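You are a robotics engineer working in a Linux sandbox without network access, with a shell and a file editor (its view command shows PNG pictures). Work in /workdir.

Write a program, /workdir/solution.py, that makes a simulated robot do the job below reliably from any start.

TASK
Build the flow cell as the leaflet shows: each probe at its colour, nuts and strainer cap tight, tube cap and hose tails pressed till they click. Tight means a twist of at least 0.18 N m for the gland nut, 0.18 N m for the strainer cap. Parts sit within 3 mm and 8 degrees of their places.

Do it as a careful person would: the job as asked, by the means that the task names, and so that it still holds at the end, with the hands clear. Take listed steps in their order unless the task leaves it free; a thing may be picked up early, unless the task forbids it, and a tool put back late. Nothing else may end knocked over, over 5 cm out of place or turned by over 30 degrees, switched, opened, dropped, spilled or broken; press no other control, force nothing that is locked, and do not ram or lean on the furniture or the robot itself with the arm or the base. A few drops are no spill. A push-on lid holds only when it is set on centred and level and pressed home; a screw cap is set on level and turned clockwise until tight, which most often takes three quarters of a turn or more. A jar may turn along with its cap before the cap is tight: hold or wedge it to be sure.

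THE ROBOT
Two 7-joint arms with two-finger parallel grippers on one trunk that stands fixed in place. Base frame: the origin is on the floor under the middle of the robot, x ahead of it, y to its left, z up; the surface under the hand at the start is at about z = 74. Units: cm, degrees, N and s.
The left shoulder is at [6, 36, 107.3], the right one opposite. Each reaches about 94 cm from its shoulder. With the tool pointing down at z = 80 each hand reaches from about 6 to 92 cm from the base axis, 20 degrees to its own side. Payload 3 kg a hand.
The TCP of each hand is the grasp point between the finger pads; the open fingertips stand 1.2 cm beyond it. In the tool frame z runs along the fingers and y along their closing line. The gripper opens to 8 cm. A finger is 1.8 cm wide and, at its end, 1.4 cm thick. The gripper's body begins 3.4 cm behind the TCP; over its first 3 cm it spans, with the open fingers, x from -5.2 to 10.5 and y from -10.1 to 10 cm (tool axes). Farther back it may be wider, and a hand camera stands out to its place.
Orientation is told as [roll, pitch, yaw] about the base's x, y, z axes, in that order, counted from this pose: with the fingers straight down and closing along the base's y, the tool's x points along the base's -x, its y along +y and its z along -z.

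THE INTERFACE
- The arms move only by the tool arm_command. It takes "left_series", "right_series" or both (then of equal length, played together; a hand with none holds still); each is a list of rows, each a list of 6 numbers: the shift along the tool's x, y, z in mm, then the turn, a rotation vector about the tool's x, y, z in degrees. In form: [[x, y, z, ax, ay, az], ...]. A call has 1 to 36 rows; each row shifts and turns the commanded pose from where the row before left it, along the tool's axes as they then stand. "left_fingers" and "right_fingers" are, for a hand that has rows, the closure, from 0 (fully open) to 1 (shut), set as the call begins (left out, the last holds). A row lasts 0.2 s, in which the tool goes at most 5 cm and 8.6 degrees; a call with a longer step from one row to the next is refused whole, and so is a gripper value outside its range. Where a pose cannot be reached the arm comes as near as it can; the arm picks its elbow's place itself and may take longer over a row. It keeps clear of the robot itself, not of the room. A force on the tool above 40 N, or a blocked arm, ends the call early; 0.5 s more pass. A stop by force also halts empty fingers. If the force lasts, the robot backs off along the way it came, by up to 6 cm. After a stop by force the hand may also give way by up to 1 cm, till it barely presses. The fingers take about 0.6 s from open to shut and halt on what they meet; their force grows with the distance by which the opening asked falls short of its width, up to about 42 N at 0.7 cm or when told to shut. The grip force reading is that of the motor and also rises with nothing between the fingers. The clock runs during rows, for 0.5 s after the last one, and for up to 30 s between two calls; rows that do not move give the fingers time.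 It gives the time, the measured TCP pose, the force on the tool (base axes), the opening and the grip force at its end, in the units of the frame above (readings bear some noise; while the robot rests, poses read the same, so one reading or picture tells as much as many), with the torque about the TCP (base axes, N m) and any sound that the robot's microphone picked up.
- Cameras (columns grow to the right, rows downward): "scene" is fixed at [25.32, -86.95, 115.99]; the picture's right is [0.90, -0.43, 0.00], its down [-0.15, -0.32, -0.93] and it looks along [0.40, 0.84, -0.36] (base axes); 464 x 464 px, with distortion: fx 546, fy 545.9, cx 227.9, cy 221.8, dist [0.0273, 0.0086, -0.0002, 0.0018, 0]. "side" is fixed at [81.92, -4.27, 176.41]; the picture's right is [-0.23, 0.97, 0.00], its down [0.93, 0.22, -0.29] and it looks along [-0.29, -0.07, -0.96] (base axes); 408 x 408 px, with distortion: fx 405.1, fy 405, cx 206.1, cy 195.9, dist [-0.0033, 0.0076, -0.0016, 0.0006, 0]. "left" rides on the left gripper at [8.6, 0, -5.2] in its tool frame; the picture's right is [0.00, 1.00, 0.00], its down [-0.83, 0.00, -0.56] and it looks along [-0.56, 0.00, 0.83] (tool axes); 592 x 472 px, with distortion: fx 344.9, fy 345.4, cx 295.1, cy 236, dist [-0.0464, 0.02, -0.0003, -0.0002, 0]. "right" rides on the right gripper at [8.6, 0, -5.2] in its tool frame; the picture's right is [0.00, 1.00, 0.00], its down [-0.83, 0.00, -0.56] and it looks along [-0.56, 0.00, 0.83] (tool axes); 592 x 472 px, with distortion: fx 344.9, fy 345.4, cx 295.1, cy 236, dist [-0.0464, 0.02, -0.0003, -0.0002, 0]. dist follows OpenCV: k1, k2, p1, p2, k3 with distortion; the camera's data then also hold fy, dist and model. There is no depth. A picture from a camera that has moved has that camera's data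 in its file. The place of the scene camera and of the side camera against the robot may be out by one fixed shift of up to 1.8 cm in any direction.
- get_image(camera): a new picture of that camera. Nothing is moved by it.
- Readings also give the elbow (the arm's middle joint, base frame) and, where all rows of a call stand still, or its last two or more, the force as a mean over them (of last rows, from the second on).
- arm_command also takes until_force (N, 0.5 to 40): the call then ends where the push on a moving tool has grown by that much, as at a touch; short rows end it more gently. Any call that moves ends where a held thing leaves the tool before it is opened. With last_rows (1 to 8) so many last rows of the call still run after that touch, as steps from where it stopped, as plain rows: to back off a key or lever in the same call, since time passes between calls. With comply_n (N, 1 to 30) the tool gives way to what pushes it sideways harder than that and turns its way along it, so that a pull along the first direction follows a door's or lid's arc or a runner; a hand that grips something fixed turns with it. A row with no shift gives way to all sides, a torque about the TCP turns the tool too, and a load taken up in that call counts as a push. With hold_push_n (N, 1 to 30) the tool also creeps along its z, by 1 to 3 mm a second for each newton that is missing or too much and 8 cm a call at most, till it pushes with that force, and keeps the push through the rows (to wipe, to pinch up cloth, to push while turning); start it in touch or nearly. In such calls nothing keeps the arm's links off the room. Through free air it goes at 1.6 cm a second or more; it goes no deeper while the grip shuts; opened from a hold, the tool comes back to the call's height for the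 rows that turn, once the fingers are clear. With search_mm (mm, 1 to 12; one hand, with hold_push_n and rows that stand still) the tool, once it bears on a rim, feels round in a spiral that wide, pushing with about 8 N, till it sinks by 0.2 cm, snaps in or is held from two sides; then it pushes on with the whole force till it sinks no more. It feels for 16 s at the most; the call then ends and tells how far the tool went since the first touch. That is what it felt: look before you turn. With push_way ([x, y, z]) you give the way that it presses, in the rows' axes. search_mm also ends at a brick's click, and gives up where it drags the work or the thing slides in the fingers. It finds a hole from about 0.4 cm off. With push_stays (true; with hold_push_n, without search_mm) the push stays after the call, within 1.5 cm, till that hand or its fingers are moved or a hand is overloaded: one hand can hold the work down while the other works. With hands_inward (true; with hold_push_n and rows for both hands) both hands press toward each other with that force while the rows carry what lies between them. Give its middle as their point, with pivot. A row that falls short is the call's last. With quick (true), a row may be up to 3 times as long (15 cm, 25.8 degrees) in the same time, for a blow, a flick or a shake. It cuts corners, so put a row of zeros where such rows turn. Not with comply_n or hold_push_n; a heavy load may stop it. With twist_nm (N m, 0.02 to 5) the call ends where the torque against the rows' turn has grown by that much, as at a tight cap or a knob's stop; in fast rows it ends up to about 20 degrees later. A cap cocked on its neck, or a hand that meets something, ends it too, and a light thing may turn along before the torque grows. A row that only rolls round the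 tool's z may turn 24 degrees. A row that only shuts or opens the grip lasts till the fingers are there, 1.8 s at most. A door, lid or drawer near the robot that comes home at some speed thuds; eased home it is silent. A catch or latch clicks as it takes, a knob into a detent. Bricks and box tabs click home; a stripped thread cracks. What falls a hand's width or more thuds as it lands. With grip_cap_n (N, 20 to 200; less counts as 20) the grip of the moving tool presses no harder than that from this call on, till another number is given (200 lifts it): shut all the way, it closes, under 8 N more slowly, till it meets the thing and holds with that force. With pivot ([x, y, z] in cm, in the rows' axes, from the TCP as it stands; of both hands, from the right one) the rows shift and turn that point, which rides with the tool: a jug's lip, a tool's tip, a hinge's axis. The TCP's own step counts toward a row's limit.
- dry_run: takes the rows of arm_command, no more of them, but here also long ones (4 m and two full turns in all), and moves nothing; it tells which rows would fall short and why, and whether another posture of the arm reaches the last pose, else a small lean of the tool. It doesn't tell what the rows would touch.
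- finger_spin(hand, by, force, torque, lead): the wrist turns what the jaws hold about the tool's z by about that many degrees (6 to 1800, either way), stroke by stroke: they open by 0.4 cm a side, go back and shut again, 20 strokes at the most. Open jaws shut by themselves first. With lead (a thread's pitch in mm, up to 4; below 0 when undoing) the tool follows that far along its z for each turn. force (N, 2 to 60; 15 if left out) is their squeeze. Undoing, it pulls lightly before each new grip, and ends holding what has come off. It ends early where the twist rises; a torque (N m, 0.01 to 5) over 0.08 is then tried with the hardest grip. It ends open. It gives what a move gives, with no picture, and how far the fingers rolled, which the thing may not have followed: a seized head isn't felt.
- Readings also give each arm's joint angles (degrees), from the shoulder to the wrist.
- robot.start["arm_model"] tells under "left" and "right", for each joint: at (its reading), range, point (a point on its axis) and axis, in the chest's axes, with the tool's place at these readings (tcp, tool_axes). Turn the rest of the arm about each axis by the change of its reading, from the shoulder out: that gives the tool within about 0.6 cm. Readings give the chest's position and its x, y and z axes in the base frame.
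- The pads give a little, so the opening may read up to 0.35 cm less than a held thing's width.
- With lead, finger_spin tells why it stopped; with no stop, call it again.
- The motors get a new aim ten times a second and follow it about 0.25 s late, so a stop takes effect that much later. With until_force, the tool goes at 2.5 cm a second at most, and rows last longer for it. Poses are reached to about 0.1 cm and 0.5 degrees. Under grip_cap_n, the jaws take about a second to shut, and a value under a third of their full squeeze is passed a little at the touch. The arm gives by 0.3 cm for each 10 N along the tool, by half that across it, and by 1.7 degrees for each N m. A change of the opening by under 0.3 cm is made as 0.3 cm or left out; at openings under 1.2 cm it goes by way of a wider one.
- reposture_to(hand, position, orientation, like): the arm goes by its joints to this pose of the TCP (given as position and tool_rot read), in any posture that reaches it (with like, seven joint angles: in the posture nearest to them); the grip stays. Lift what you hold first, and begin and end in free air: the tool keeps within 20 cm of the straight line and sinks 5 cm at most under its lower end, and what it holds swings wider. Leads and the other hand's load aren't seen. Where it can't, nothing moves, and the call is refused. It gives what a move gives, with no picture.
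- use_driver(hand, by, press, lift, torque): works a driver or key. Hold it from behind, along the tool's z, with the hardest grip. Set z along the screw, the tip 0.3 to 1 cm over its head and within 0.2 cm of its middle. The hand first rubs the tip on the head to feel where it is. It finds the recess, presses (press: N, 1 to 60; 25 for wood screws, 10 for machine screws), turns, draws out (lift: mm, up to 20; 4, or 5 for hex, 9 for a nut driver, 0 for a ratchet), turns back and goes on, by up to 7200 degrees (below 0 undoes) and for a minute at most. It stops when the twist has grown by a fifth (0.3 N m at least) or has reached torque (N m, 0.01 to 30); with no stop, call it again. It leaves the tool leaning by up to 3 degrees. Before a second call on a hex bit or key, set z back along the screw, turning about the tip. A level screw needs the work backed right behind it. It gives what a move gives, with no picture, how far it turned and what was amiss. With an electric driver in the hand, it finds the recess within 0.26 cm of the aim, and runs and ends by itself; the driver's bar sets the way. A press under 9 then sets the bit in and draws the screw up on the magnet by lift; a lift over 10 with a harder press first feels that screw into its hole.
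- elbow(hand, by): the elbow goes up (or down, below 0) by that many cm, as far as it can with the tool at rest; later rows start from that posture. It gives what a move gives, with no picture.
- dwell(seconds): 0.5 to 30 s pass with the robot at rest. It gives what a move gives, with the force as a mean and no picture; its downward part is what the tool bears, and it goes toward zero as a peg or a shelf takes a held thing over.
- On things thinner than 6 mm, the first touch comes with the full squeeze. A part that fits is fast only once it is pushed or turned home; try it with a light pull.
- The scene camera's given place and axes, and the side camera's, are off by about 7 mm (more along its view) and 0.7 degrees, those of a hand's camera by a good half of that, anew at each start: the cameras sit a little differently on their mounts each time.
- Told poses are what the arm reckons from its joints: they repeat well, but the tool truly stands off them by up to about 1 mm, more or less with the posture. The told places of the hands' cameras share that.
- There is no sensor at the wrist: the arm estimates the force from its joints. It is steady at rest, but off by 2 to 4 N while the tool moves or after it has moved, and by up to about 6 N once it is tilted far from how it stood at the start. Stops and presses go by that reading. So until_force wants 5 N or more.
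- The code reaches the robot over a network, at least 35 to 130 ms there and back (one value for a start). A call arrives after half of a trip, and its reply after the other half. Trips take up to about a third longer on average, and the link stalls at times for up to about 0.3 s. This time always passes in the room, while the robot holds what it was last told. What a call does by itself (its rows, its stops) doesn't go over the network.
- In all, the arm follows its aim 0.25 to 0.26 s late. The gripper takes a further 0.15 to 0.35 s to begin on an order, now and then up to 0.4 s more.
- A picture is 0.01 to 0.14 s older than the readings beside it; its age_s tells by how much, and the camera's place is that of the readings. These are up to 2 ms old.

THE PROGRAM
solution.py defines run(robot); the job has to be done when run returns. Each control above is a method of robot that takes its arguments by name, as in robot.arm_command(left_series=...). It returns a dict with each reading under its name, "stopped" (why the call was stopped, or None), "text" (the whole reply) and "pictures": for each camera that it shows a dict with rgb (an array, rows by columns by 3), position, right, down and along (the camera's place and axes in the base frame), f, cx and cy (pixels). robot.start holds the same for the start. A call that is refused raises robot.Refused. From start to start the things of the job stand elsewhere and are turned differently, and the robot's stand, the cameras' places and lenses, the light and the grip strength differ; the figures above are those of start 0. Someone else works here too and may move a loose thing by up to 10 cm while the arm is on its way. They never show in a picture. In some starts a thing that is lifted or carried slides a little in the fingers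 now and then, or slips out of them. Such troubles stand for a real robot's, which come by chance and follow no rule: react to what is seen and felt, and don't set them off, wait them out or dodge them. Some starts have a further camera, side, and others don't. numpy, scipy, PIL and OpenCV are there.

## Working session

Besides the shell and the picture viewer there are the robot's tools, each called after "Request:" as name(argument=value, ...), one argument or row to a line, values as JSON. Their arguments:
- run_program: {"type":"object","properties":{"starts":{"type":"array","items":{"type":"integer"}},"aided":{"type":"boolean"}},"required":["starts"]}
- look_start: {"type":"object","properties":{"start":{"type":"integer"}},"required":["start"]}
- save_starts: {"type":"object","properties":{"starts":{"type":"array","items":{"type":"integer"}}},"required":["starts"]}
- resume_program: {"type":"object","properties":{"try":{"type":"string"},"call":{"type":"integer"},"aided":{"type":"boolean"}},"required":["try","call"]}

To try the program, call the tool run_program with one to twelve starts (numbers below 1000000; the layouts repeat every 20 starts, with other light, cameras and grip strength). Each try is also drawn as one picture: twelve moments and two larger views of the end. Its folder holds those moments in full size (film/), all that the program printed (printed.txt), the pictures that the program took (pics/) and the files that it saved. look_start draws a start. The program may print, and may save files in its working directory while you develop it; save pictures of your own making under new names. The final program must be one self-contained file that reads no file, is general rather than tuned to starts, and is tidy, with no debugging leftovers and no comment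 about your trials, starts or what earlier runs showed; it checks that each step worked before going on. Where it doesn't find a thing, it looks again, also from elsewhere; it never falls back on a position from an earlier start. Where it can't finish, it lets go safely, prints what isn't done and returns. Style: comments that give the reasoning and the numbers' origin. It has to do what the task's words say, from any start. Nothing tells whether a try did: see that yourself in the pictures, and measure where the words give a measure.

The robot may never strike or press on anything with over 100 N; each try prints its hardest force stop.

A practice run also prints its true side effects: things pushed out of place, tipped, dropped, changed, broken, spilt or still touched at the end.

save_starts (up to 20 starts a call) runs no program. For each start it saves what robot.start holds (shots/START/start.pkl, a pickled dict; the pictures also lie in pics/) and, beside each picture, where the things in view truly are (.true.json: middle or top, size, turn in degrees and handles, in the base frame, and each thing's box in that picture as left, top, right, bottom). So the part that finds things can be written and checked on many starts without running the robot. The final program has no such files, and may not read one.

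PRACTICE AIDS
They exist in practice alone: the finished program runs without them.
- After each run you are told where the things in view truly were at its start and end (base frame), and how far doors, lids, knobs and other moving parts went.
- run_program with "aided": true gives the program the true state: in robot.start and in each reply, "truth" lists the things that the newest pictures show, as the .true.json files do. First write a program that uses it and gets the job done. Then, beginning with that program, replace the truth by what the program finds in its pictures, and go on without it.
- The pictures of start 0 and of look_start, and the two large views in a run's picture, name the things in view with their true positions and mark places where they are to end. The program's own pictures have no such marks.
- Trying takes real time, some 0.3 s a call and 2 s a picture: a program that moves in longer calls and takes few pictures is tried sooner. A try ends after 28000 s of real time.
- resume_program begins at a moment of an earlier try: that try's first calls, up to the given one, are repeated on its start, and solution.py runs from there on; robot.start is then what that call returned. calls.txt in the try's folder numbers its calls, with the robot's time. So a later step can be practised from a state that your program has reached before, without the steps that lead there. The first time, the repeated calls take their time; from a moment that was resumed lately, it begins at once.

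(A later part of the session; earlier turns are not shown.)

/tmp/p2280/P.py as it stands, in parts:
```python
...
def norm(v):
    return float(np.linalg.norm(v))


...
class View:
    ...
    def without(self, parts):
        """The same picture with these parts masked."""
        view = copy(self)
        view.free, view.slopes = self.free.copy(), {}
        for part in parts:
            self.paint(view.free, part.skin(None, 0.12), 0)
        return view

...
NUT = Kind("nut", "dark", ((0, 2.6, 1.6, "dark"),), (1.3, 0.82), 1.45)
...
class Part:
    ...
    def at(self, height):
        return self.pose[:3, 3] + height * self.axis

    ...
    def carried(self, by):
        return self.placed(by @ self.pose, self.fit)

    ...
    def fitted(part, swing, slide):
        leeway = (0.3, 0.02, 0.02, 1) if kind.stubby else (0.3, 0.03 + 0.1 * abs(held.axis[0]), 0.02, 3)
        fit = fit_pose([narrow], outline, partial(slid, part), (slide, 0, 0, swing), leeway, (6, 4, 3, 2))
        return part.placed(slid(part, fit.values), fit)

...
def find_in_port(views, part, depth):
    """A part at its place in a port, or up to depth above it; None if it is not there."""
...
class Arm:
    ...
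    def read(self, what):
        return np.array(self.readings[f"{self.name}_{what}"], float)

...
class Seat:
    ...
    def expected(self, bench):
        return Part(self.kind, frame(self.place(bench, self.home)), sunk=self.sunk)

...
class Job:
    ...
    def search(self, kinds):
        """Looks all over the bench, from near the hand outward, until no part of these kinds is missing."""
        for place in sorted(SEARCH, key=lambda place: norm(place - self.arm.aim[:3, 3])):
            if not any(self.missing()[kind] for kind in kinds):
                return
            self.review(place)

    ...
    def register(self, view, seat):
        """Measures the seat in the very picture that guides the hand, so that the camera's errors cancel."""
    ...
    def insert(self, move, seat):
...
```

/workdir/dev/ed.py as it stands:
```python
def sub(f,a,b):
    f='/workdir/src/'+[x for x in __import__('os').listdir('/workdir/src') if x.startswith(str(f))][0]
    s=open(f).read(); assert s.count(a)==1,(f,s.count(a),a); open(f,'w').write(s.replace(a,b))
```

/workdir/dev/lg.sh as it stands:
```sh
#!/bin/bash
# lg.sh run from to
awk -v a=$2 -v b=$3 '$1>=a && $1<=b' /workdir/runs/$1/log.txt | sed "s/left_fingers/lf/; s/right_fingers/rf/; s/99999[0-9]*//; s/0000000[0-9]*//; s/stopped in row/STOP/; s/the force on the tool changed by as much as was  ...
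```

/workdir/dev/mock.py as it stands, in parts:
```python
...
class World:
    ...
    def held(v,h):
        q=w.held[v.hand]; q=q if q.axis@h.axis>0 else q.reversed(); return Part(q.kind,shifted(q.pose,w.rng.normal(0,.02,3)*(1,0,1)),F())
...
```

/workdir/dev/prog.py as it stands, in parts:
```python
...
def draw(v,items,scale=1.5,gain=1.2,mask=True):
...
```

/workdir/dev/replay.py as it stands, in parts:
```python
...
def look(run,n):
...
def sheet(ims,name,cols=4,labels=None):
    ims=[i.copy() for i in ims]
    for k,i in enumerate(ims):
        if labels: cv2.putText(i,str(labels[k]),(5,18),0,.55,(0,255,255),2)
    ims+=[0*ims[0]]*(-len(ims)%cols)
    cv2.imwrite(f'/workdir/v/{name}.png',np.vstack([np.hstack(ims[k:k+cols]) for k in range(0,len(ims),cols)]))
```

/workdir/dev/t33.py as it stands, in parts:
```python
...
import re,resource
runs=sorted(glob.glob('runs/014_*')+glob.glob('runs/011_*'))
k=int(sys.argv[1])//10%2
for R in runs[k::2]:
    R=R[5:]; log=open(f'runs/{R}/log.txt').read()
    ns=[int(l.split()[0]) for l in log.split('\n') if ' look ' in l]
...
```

View /workdir/v/a.png

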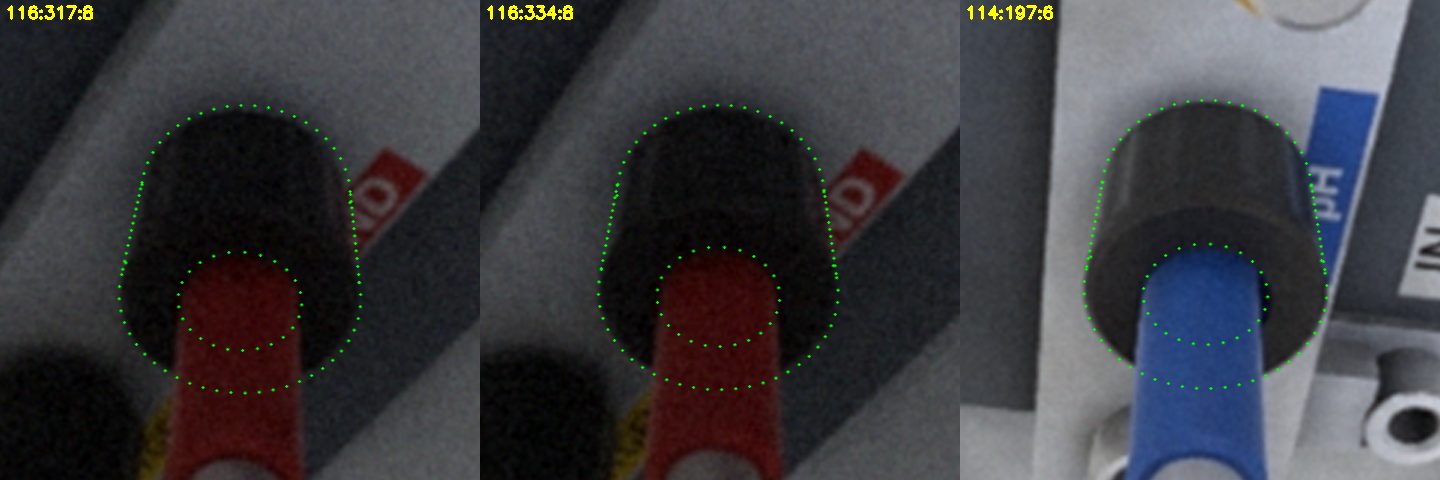

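```bash
cd /workdir && cat > /tmp/ed10.py <<'EOF'
import sys
sys.path.insert(0,'dev')
from ed import sub
sub(80,'''    def inspect(self, seat):
''','''    def seen_in(self, view, seat, depth):
        """The part that a picture shows in a seat, or up to depth above it."""
        self.register(view, seat)
        if seat.kind is NUT:
            # From 5 up, the probe stands out of the nut and hides its bore.
            view = view.without([replace(self.bench.fitted[seat.mate], sunk=5.0)])
        return find_in_port([view], seat.expected(self.bench), depth)

    def inspect(self, seat):
''')
sub(80,'''            self.register(view, seat)
            part = find_in_port([view], seat.expected(bench), depth) or part
''','''            part = self.seen_in(view, seat, depth) or part
''')
sub(80,'''        view = arm.look()
        self.register(view, seat)
        part = find_in_port([view], seat.expected(bench), 1.0)
''','''        part = self.seen_in(arm.look(), seat, 1.0)
''')
EOF
python3 /tmp/ed10.py; cat > dev/t35.py <<'EOF'
from replay import *
import re
for R in sorted(glob.glob('runs/014_*')):
    R=R[5:]; out=[]
    for l in open(f'runs/{R}/log.txt'):
        if m:=re.search(r'>> (inspect|tighten) the nut at probe port (\d)',l): port=int(m[2])-1; on=True
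        elif '>>' in l: on=False
        if (m:=re.match(r'\s*(\d+).*= find_in_port (.*)',l)) and on:
            v=look(R,int(m[1])); seat=[s for s in v.seats if s.kind is NUT and s.port==port][0]
            w=v.without([replace(v.bench.fitted[seat.mate],sunk=5.0)])
            a,b=(find_in_port([x],seat.expected(v.bench),1.0) for x in (v,w))
            out.append(' '.join('None' if q is None else f'{q.at(0)[2]:.2f}/{q.fit.share:.2f}' for q in (a,b)))
    if out: print(R,' | '.join(out))
ims=[];L=[]
for s,n in ((114,328),(108,314),(116,425),(114,324)):
    v=look(f'014_start{s}',n); v=v.without(list(v.bench.fitted.values())+([v.held.carried(v.tool)] if v.held else []))
    ims.append(draw(v,[(block_outline,v.bench.block)],1.3,1.2)); L.append(f'{s}:{n}')
sheet(ims,'a',2,L)
EOF
python3 dev/t35.py
```

```text
014_start101 79.20/0.59 79.20/0.80 | 78.78/0.52 78.83/0.63 | 79.16/0.57 79.17/0.79 | 78.87/0.50 78.97/0.65 | 79.24/0.52 79.27/0.67 | 78.83/0.60 78.84/0.79
014_start106 79.20/0.63 79.20/0.88 | 78.82/0.54 78.84/0.71 | 79.16/0.60 79.17/0.83 | 78.85/0.58 78.86/0.78 | 79.22/0.68 79.21/0.89 | 78.98/0.44 78.97/0.62
014_start108 79.28/0.60 79.28/0.83 | 78.84/0.58 78.90/0.77 | 79.25/0.57 79.25/0.80 | 78.90/0.53 78.96/0.72 | 79.33/0.53 79.32/0.74 | 78.82/0.58 78.84/0.77
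014_start110 79.26/0.50 79.27/0.69 | 78.88/0.53 78.90/0.74 | 79.17/0.50 79.17/0.72 | 78.86/0.59 79.05/0.78 | 79.28/0.53 79.28/0.73 | 78.83/0.50 78.85/0.69
014_start111 79.22/0.66 79.23/0.90 | 78.82/0.57 78.88/0.78 | 79.30/0.63 79.31/0.88 | 78.81/0.62 78.88/0.82 | 79.33/0.49 79.35/0.68 | 78.76/0.58 78.82/0.75
014_start112 79.21/0.62 79.22/0.87 | 78.84/0.52 78.93/0.75 | 79.22/0.61 79.23/0.84 | 78.90/0.60 78.96/0.80 | 79.23/0.62 79.24/0.85 | 78.92/0.62 78.92/0.84
014_start114 79.26/0.63 79.27/0.88 | 78.82/0.59 78.83/0.81 | 79.25/0.60 79.25/0.84 | 78.81/0.52 78.82/0.70 | 79.24/0.60 79.25/0.82 | 78.81/0.57 78.81/0.73
014_start116 79.21/0.52 79.22/0.73 | 78.85/0.47 78.87/0.66 | 79.20/0.50 79.22/0.71 | 78.79/0.50 78.80/0.66 | 79.28/0.53 79.27/0.71 | None 79.08/0.49 | 78.88/0.43 78.97/0.58 | 78.90/0.46 78.91/0.61
```

View /workdir/v/a.png

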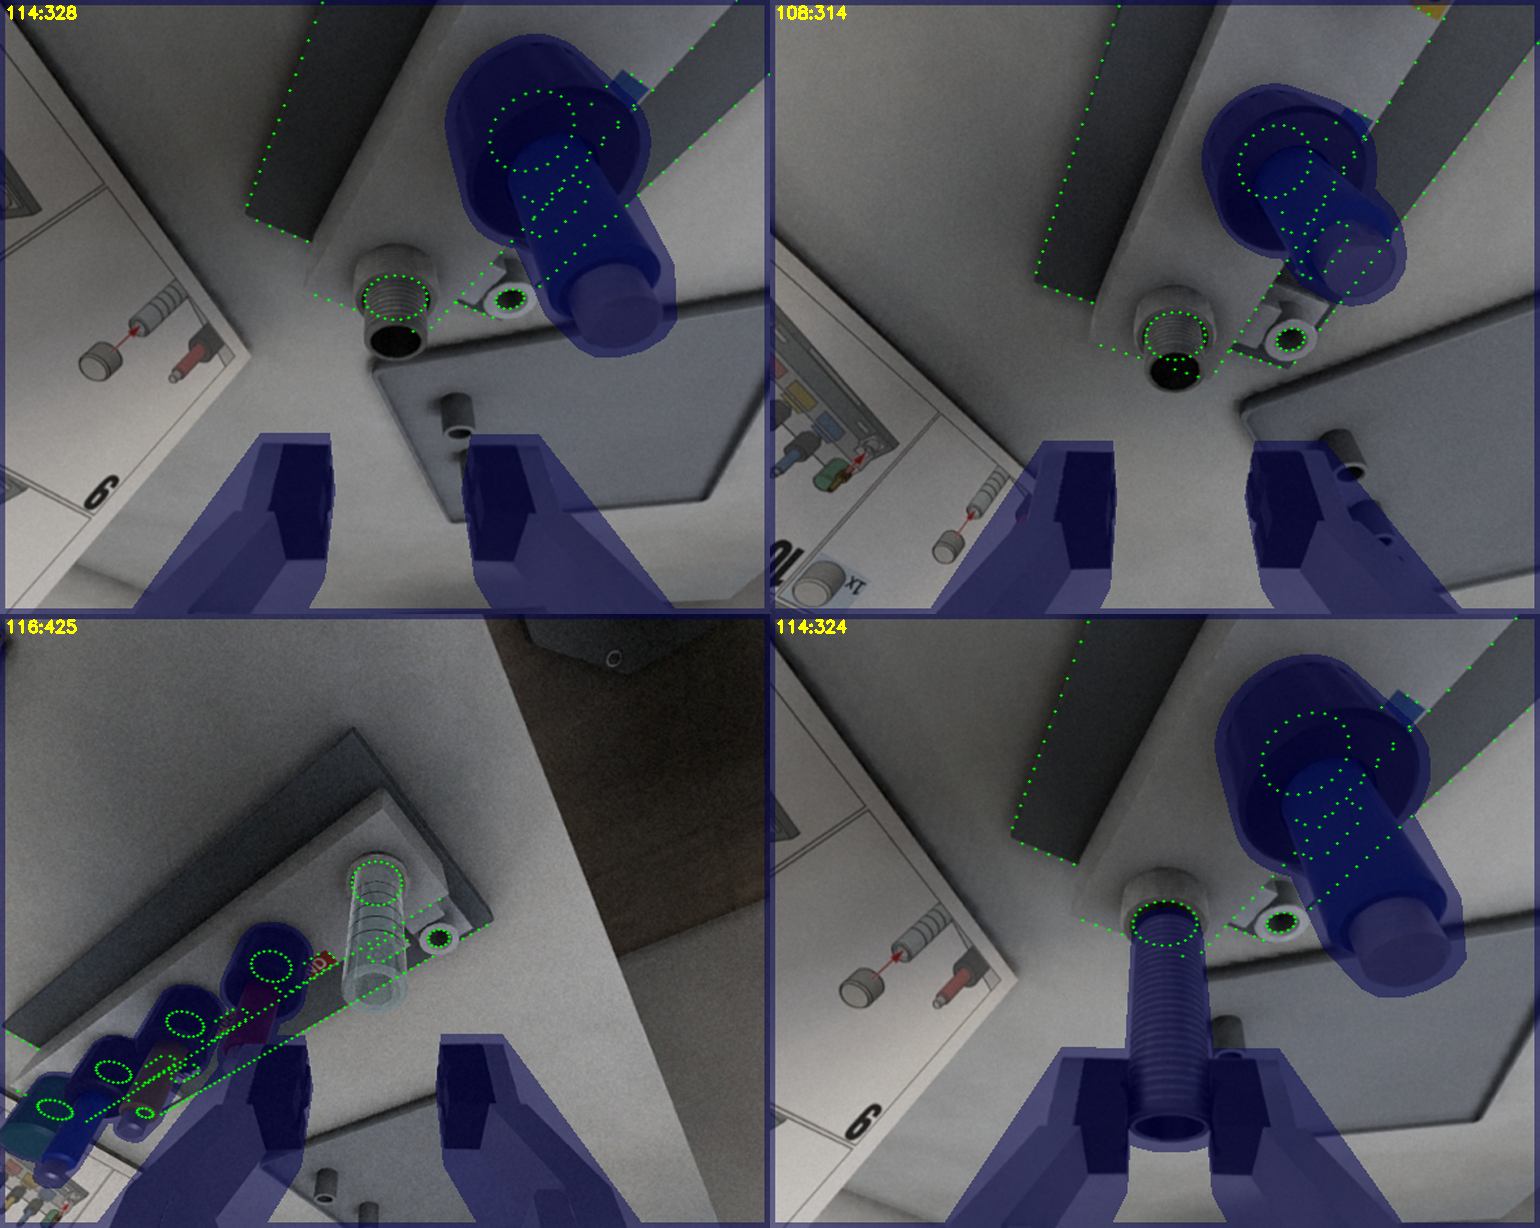

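```bash
cd /workdir && cat > dev/stats2.py <<'EOF'
import re,sys,glob,numpy as np
for f in sorted(glob.glob(f'/workdir/runs/{sys.argv[1]}_*/log.txt')):
    s=f.split('start')[1].split('/')[0]; L=open(f).read().split('\n')
    if len(L)<100: continue
    ctx='';T=[];H=[];F=[];low=[]; prev=None; search=0
    for l in L:
        if m:=re.search(r'>> (\w+) (.*)',l):
            ctx=m[1]+' '+re.sub(r'\[.*\] ?| at .*|the ','',m[2]).strip()
            if m[1]=='tighten': T.append([])
        m=re.match(r"\s*(\d+)\s+\S+\s+([lr]) (\d+) (\{.*\})? ?\[(.*?)\] \[(.*?)\] F \[(.*?)\] T (\S+) g (\S+) (\S+) (.*)",l)
        if m:
            yaw=float(m[6].split()[2]); force=np.array(m[7].split(),float); rest=m[11].strip()
            if m[4] and 'twist' in m[4]:
                d=(prev-yaw)%360; T[-1].append(f"{d:.0f}"+('*' if 'stopped' in rest else ''))
            if m[4] and 'search' in m[4]: low.append(f'{m[1]}:search {ctx}')
            if rest and not rest.startswith('stopped') and 'search' not in (m[4] or ''): H.append(f'{m[1]}:{rest[:12]}')
            F.append((round(float(np.linalg.norm(force))),int(m[1]),ctx)); prev=yaw
        if (m:=re.match(r'\s*(\d+).*= lower (\S+)',l)) and float(m[2])>.3: low.append(f'{m[1]}:{ctx} {m[2]}')
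    print('==',s,H,'maxF',sorted(F)[::-1][:3]); print('   ',low)
    for t in T: print('     ',sum(int(x.strip('*')) for x in t),' '.join(t))
EOF
python3 dev/stats2.py 014
```

```text
== 101 ['436:snap', '481:snap', '524:snap'] maxF [(27, 436, 'insert tube cap'), (27, 435, 'insert tube cap'), (25, 481, 'insert hose tail')]
    ['83:put_down left 0.44', '156:insert red probe 0.31', '517:insert hose tail 1.19', '518:search insert hose tail']
      1157 290 290 290 229* 58*
      1106 290 290 290 227* 9*
      1146 291 290 290 258* 17*
      1125 291 290 290 219* 35*
== 106 ['419:snap', '480:snap'] maxF [(25, 480, 'insert hose tail'), (23, 479, 'insert hose tail'), (18, 478, 'insert hose tail')]
    ['65:insert seal 0.81', '66:search insert seal', '438:insert hose tail 1.28', '439:search insert hose tail']
      1106 290 290 290 234* 2*
      1108 290 290 290 234* 4*
      1107 290 290 290 225* 12*
      1101 290 290 290 226* 5*
== 108 ['418:snap', '455:snap', '502:snap'] maxF [(22, 502, 'insert hose tail'), (20, 501, 'insert hose tail'), (17, 418, 'insert tube cap')]
    ['46:insert seal 0.75', '47:search insert seal', '67:insert seal 0.76', '68:search insert seal', '88:insert seal 0.84', '89:search insert seal']
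      1115 290 290 290 241* 4*
      1107 290 290 290 227* 10*
      1108 290 290 290 225* 13*
      1099 290 291 290 224* 4*
== 110 ['440:snap', '464:snap', '501:snap'] maxF [(26, 464, 'insert hose tail'), (22, 463, 'insert hose tail'), (20, 462, 'insert hose tail')]
    ['46:insert seal 0.82', '47:search insert seal', '67:insert seal 0.85', '68:search insert seal', '88:insert seal 0.83', '89:search insert seal', '109:insert blue probe 4.32', '315:insert screen 0.33']
      1101 290 290 290 228* 3*
      1110 290 290 290 223* 17*
      1118 290 290 290 227* 21*
      1106 290 290 290 231* 5*
== 111 ['445:snap', '483:snap', '524:snap'] maxF [(21, 524, 'insert hose tail'), (20, 523, 'insert hose tail'), (20, 522, 'insert hose tail')]
    ['84:insert seal 0.71', '85:search insert seal']
      1103 290 290 290 223* 10*
      1104 290 290 290 230* 4*
      1117 290 290 290 244* 3*
      1111 290 290 290 227* 14*
== 112 ['422:snap', '461:snap', '521:snap'] maxF [(26, 521, 'insert hose tail'), (22, 520, 'insert hose tail'), (22, 461, 'insert hose tail')]
    ['46:insert seal 0.79', '47:search insert seal', '88:insert seal 0.83', '89:search insert seal']
      1111 290 290 290 239* 2*
      1109 290 290 290 221* 18*
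      1108 290 290 290 219* 19*
      1139 290 290 290 250* 19*
== 114 ['437:snap', '479:snap', '517:snap'] maxF [(22, 479, 'insert hose tail'), (22, 478, 'insert hose tail'), (22, 477, 'insert hose tail')]
    ['46:insert seal 0.72', '47:search insert seal', '89:insert seal 0.98', '90:search insert seal', '91:insert seal 0.36', '469:insert hose tail 0.38']
      1110 290 290 290 224* 16*
      1105 290 290 290 231* 4*
      1111 290 290 290 235* 6*
      1108 290 290 290 222* 16*
== 116 ['507:snap', '545:snap', '597:snap'] maxF [(18, 507, 'insert tube cap'), (16, 506, 'insert tube cap'), (15, 545, 'insert hose tail')]
    ['46:insert seal 0.90', '47:search insert seal', '48:insert seal 0.37', '67:insert seal 0.93', '68:search insert seal', '88:insert seal 0.96', '89:search insert seal', '90:insert seal 0.38', '451:put_down right 0.60', '468:put_down right 0.51', '563:put_down left 0.44']
      1711 290 290 290 234* 290 6* 290 11* 10*
      1124 290 290 290 231* 23*
      1116 290 290 290 226* 20*
      43 25* 18*
      1118 290 290 290 229* 19*
```

```bash
cd /workdir && for r in runs/011_*; do echo == $r; cat $r/printed.txt | cut -c1-150 | head -24; done; grep -h -i -B1 -A1 'left the\|leaves\|slip' runs/011_*/log.txt | cut -c1-220 | head -40; ls runs | sed 's/_.*//' | uniq -c
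```

```text
== runs/011_start62
At the hose tail at the in port: the hose tail slipped out of the left hand
At the hose tail at the in port: it did not click
At the hose tail at the in port: it did not click
At the hose tail at the in port: it did not click
At the hose tail at the out port: the hose tail is no longer where it was
Not done: the hose tail at the in port
sim 926s calls 586 cpu 107s
== runs/011_start63
At the nut at probe port 1: there is no room to turn it
At the nut at probe port 1: there is no room to turn it
At the nut at probe port 1: there is no room to turn it
At the nut at probe port 1: there is no room to turn it
At the hose tail at the out port: the left hand was stopped on its way (out of reach)
At the hose tail at the out port: the left hand was stopped on its way (out of reach)
At the hose tail at the out port: the left hand was stopped on its way (out of reach)
At the hose tail at the out port: the left hand was stopped on its way (out of reach)
Not done: the nut at probe port 1; the hose tail at the out port
sim 848s calls 554 cpu 120s
== runs/011_start64
At the seal at probe port 2: the seal is no longer where it was
At the nut at probe port 2: there is no room to turn it
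At the nut at probe port 2: there is no room to turn it
At the nut at probe port 2: there is no room to turn it
At the nut at probe port 2: there is no room to turn it
At the hose tail at the in port: it sticks 0.4 cm short of its seat
At the hose tail at the in port: it sticks 0.8 cm short of its seat
At the hose tail at the in port: it sticks 0.9 cm short of its seat
At the hose tail at the in port: it has shifted in the fingers
At the hose tail at the out port: the hose tail is no longer where it was
At the hose tail at the out port: the left hand was stopped on its way (out of reach)
At the hose tail at the out port: the left hand was stopped on its way (out of reach)
At the hose tail at the out port: the left hand was stopped on its way (out of reach)
Not done: the nut at probe port 2; the hose tail at the in port; the hose tail at the out port
sim 1102s calls 667 cpu 151s
== runs/011_start65
At the nut at probe port 1: the nut is no longer where it was
The flow cell is built.
sim 858s calls 528 cpu 110s
== runs/011_start67
At the nut at probe port 1: there is no room to turn it
At the nut at probe port 1: there is no room to turn it
At the nut at probe port 1: there is no room to turn it
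At the nut at probe port 1: there is no room to turn it
At the nut at probe port 3: the nut is no longer where it was
Not done: the nut at probe port 1
sim 846s calls 537 cpu 112s
== runs/011_start69
At the nut at probe port 1: the nut is no longer where it was
At the nut at probe port 1: only 33% of the block's edges are where they were
Not done: the nut at probe port 1; the nut at probe port 2; the nut at probe port 3; the screen at the strainer port; the strainer cap at the strainer
sim 1280s calls 1117 cpu 86s
 453  731.4   = lower 1.22
 454  732.9     l 3 {'hold_push_n': 10, 'search_mm': 3} [70.15 -3.81 80.2 ] [   0.4    1.3 -105.5] F [0.3 1.8 1.7] T 0.22 g 0.0 27.3  stopped in row 3 (left hand): the held thing left the tool; the commanded pose is now 
 454  732.9 !! insert the hose tail slipped out of the left hand
 454  732.9 >> inspect the hose tail at the in port
      1 002
      1 003
      4 004
      1 005
      3 006
     10 007
     12 008
     10 009
      6 010
      6 011
      4 012
      4 013
     12 014
```

```bash
cd /workdir && grep -l -i 'slip\|left the\|thud' runs/*/printed.txt runs/*/*.txt 2>/dev/null | sort -u | head -20; grep -h -i 'slip\|left the\|thud' runs/00[67]*/*.txt | cut -c1-250 | head -20; dev/lg.sh 014_start116 445 490 150
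```

```text
runs/007_start47/printed.txt
runs/007_start48/printed.txt
runs/007_start49/printed.txt
runs/007_start50/printed.txt
runs/011_start62/log.txt
runs/011_start62/printed.txt
   drop acidity probe thud
   drop gland nut thud
   drop gland nut thud
   drop sight tube thud
   drop meter float thud
   drop probe seal thud
   drop sight tube thud
   drop tube cap thud
   drop meter float thud
   drop acidity probe thud
 445 826.0 r 1 {cap: 20, rf: 1.0} [ 60.26 -37.92 76.11] [ -0.3 24.4 -82.6] F [-1.5 2.7 1.9] T -0.06 g 1.71 19.2 
 446 828.5 r 7 [ 60.26 -37.98 88.83] [ -0.2 24.3 -82.6] F [-1.6 1.2 -0.5] T -0.12 g 1.71 19.2 
 447 829.7 r 2 [ 60.26 -37.97 88.87] [ -0.1 24.3 -82.6] F [-1.3 0.7 0.1] T -0.09 g 1.71 19.3 
 448 829.7 look right [ 60.31 -38.02 88.92]
 448 829.7 = refit_held <float [ 0.08 -0.9 0.95] ax[0. 1. 0.] sh0.69>
 448 829.7 >> put_down right
 449 856.9 r 20 [47.97 15.14 88.7 ] [-0.2 -0.1 74.8] F [-1.3 0. -0.7] T 0.02 g 1.69 18.4 
 450 858.7 r 5 [47.99 15.15 77.44] [-0.1 0. 75.2] F [-0.3 1.2 0.3] T 0.05 g 1.69 19.0 
 451 861.9 r 13 {uf: 6} [47.98 15.17 75.65] [ 0. 0.1 75.2] F [-1.1 -0.4 2. ] T 0.2 g 1.71 19.2 STOP 12 touch
 451 861.9 = lower 0.60
 452 863.5 r 1 {rf: 0.625} [47.99 15.17 75.65] [-0.1 0. 75.2] F [-1.1 -0.5 1.8] T 0.19 g 3.0 0.1 
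 453 864.8 r 3 [48. 15.15 78.64] [ 0. 0. 75.2] F [-0.8 1.7 -0.5] T 0.01 g 3.0 0.0 
 453 864.8 >> fetch [15.1 right [47.47 15.14 75.63] [-15. -27.] gap2.3] the float at the sight port
 454 868.9 r 3 [47.97 15.09 88.49] [ 0. 0. 75.2] F [-0.6 0.3 0.3] T 0.08 g 3.0 0.1 
 455 870.6 r 5 [49.25 16.87 88.64] [ 0. 11.7 54.9] F [-1.9 -0.5 0.5] T 0.08 g 3.0 0.0 
 456 870.6 look right [49.29 16.82 88.69]
 457 874.1 r 10 {rf: 0.7125} [47.42 15.14 88.7 ] [ -0.2 -27.1 -14.9] F [-0.7 -0.1 -0.6] T -0.07 g 2.41 0.1 
 458 875.7 r 4 {rf: 0.7125} [47.33 15.19 80.56] [ -0.1 -26.9 -14.9] F [-0.7 -0.1 0.6] T 0.14 g 2.41 0.1 
 459 875.7 look right [47.39 15.13 80.61]
 459 875.7 = relocate <float [48.91 14.96 74.62] ax[-0.96 0.29 0.04] sh0.74>
 460 879.1 r 3 {rf: 0.7125} [47.51 15.41 79.05] [ -0.2 -24.9 -16.7] F [-0.8 -0.5 -0.2] T 0.11 g 2.41 0.0 
 461 881.5 r 8 {uf: 10} [47.68 15.38 75.57] [ -0.2 -24.9 -16.7] F [-1.1 -1.1 0.9] T 0.12 g 2.41 0.1 
 461 881.5 = lower 0.00
 462 883.1 r 1 {cap: 20, rf: 1.0} [47.67 15.39 75.58] [ -0.2 -24.9 -16.7] F [-1. -1.1 0.9] T 0.11 g 0.99 19.3 
 463 885.3 r 7 [47.67 15.43 88.82] [ -0.2 -24.9 -16.6] F [-0.6 0.4 -0.8] T 0.06 g 0.99 19.2 
 464 886.5 r 2 [47.66 15.44 88.8 ] [ -0.2 -24.9 -16.7] F [-0.7 0.2 -0.9] T 0.06 g 0.99 19.4 
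 465 886.5 look right [47.72 15.38 88.85]
 465 886.5 = refit_held <float [-0.68 0. 1.43] ax[ 0.89 -0. -0.45] sh0.58>
 465 886.5 >> put_down right
 466 892.1 r 21 [47.29 15.67 88.83] [ -0.1 48.3 135. ] F [-1.3 -1.4 -0.7] T 0.22 g 0.99 18.8 
 467 893.9 r 5 [47.31 15.66 77.48] [ 0. 48.2 134.8] F [-2.3 -1.1 -0.3] T 0.22 g 0.99 18.9 
 468 897.1 r 13 {uf: 6} [47.29 15.7 75.63] [ 0. 48.2 134.9] F [-0.8 -1. 2.4] T 0.12 g 0.99 19.1 STOP 13 touch
 468 897.1 = lower 0.51
 469 898.3 r 1 {rf: 0.7125} [47.3 15.69 75.63] [ 0. 48.2 134.8] F [-0.7 -1. 2.1] T 0.15 g 2.3 0.0 
 470 899.6 r 3 [47.32 15.65 78.69] [ 0. 48.2 134.8] F [-0.5 -0.5 -0.7] T -0.01 g 2.3 0.0 
 470 899.6 >> fetch [1.1 right [48. 15. 76.05] [75. 0.] gap2.3] the float at the sight port
 471 901.0 r 3 [47.29 15.67 88.77] [ 0. 48. 135.1] F [-1.4 -0.7 -0.2] T 0.09 g 2.3 0.1 
 472 903.8 r 10 {rf: 0.7125} [47.92 15.05 88.59] [-0.1 0.1 75.1] F [ 0.1 0.1 -0.3] T -0.03 g 2.3 0.0 
 473 905.3 r 4 {rf: 0.7125} [47.92 14.98 80.98] [-0.1 0.1 75.1] F [-1.2 0.3 0.6] T 0.21 g 2.3 0.1 
 474 905.3 look right [47.98 14.91 81.04]
 474 905.3 = relocate <float [47.75 15.3 74. ] ax[-0. -0. 1.] sh0.81>
 475 907.1 r 3 {rf: 0.7125} [47.71 15.46 79.48] [ 0. 0.1 67.1] F [-1.7 1.8 0.8] T 0.13 g 2.3 0.1 
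 476 909.5 r 8 {uf: 10} [47.7 15.43 76.03] [-0.1 0.1 67.1] F [-1.1 0.6 0.7] T 0.08 g 2.3 0.1 
 476 909.5 = lower 0.00
 477 911.2 r 1 {cap: 20, rf: 1.0} [47.69 15.41 76. ] [ 0. 0.1 67.1] F [-2. 1.1 -0.7] T -0.02 g 1.03 18.9 
 478 913.4 r 7 [47.7 15.33 89.38] [ 0.1 0.1 67. ] F [-0.3 -0.5 -0.7] T -0.05 g 1.03 18.7 
 479 914.6 r 2 [47.7 15.36 89.38] [ 0.1 0.1 67.1] F [-0.3 -0.3 -0.4] T -0.05 g 1.03 18.7 
 480 914.6 look right [47.76 15.3 89.44]
 480 914.6 = refit_held <float [ 0.07 -0.01 1.94] ax[ 0. 0. -1.] sh0.65>
 480 914.6 >> insert [0.2 right [48. 1.28 86.69] [60. 0.] gap2.3] the float at the sight port
 481 917.0 r 6 [47.99 1.28 89.75] [-0.1 -0.1 60.2] F [-0.7 0.8 1.1] T -0.09 g 1.03 18.6 
 482 917.0 look right [48.04 1.23 89.81]
 482 917.0 = refit_held <float [ 0.07 -0. 1.94] ax[ 0. 0. -1.] sh0.63>
 482 917.0 = refit_block [59.78 3.65 0. ] fit[ 0.01 -0.02 -0. ] sh0.89
 483 920.0 r 3 {uf: 12} [47.92 1.33 87.71] [-0.1 0. 59.7] F [-1.2 -0.5 2.4] T 0.08 g 1.03 19.2 
 484 920.0 look right [47.97 1.29 87.76]
 484 920.0 = refit_held <float [ 0.06 -0. 1.94] ax[ 0. 0. -1.] sh0.61>
 484 920.0 = refit_block [59.76 3.61 0. ] fit[ 0.03 0.03 -0.01] sh0.86
 485 922.2 r 5 {uf: 8} [48.02 1.33 86.63] [-0.1 -0.1 60.2] F [-1.1 0.8 5.2] T 0.16 g 1.03 19.1 
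 485 922.2 = lower 0.00
 486 923.6 r 1 {rf: 0.7125} [47.99 1.29 86.61] [-0.1 -0.2 60.2] F [-0.7 0.7 6.6] T 0.15 g 2.32 0.0 
 487 925.1 r 4 [47.93 1.31 91.49] [-0.1 -0.1 60.2] F [-0.7 0.1 0.5] T 0.03 g 2.32 0.0 
 487 925.1 >> inspect the float at the sight port
 488 928.0 r 10 [52.99 1.24 89.5 ] [ 0.3 28.8 0.3] F [-1.4 1.2 0.2] T 0.16 g 2.32 0.1 
 489 928.0 look right [53.03 1.19 89.55]
 489 928.0 = refit_block [59.76 3.6 0. ] fit[ 0.01 -0.04 -0.21] sh0.89
 489 928.0 = find_in_port <float [47.98 1.25 78.4 ] ax[0.01 0.01 1. ] sh0.74>
 489 928.0 >> fetch [1.1 right [ 64.51 -36.55 76.15] [75. 0.] gap3.9] the tube cap at the sight port
 490 932.0 r 10 {rf: 0.5125} [ 64.42 -36.37 88.62] [-0.4 0.2 74.8] F [-0.8 -0.8 0.1] T -0.01 g 3.91 0.0 
```

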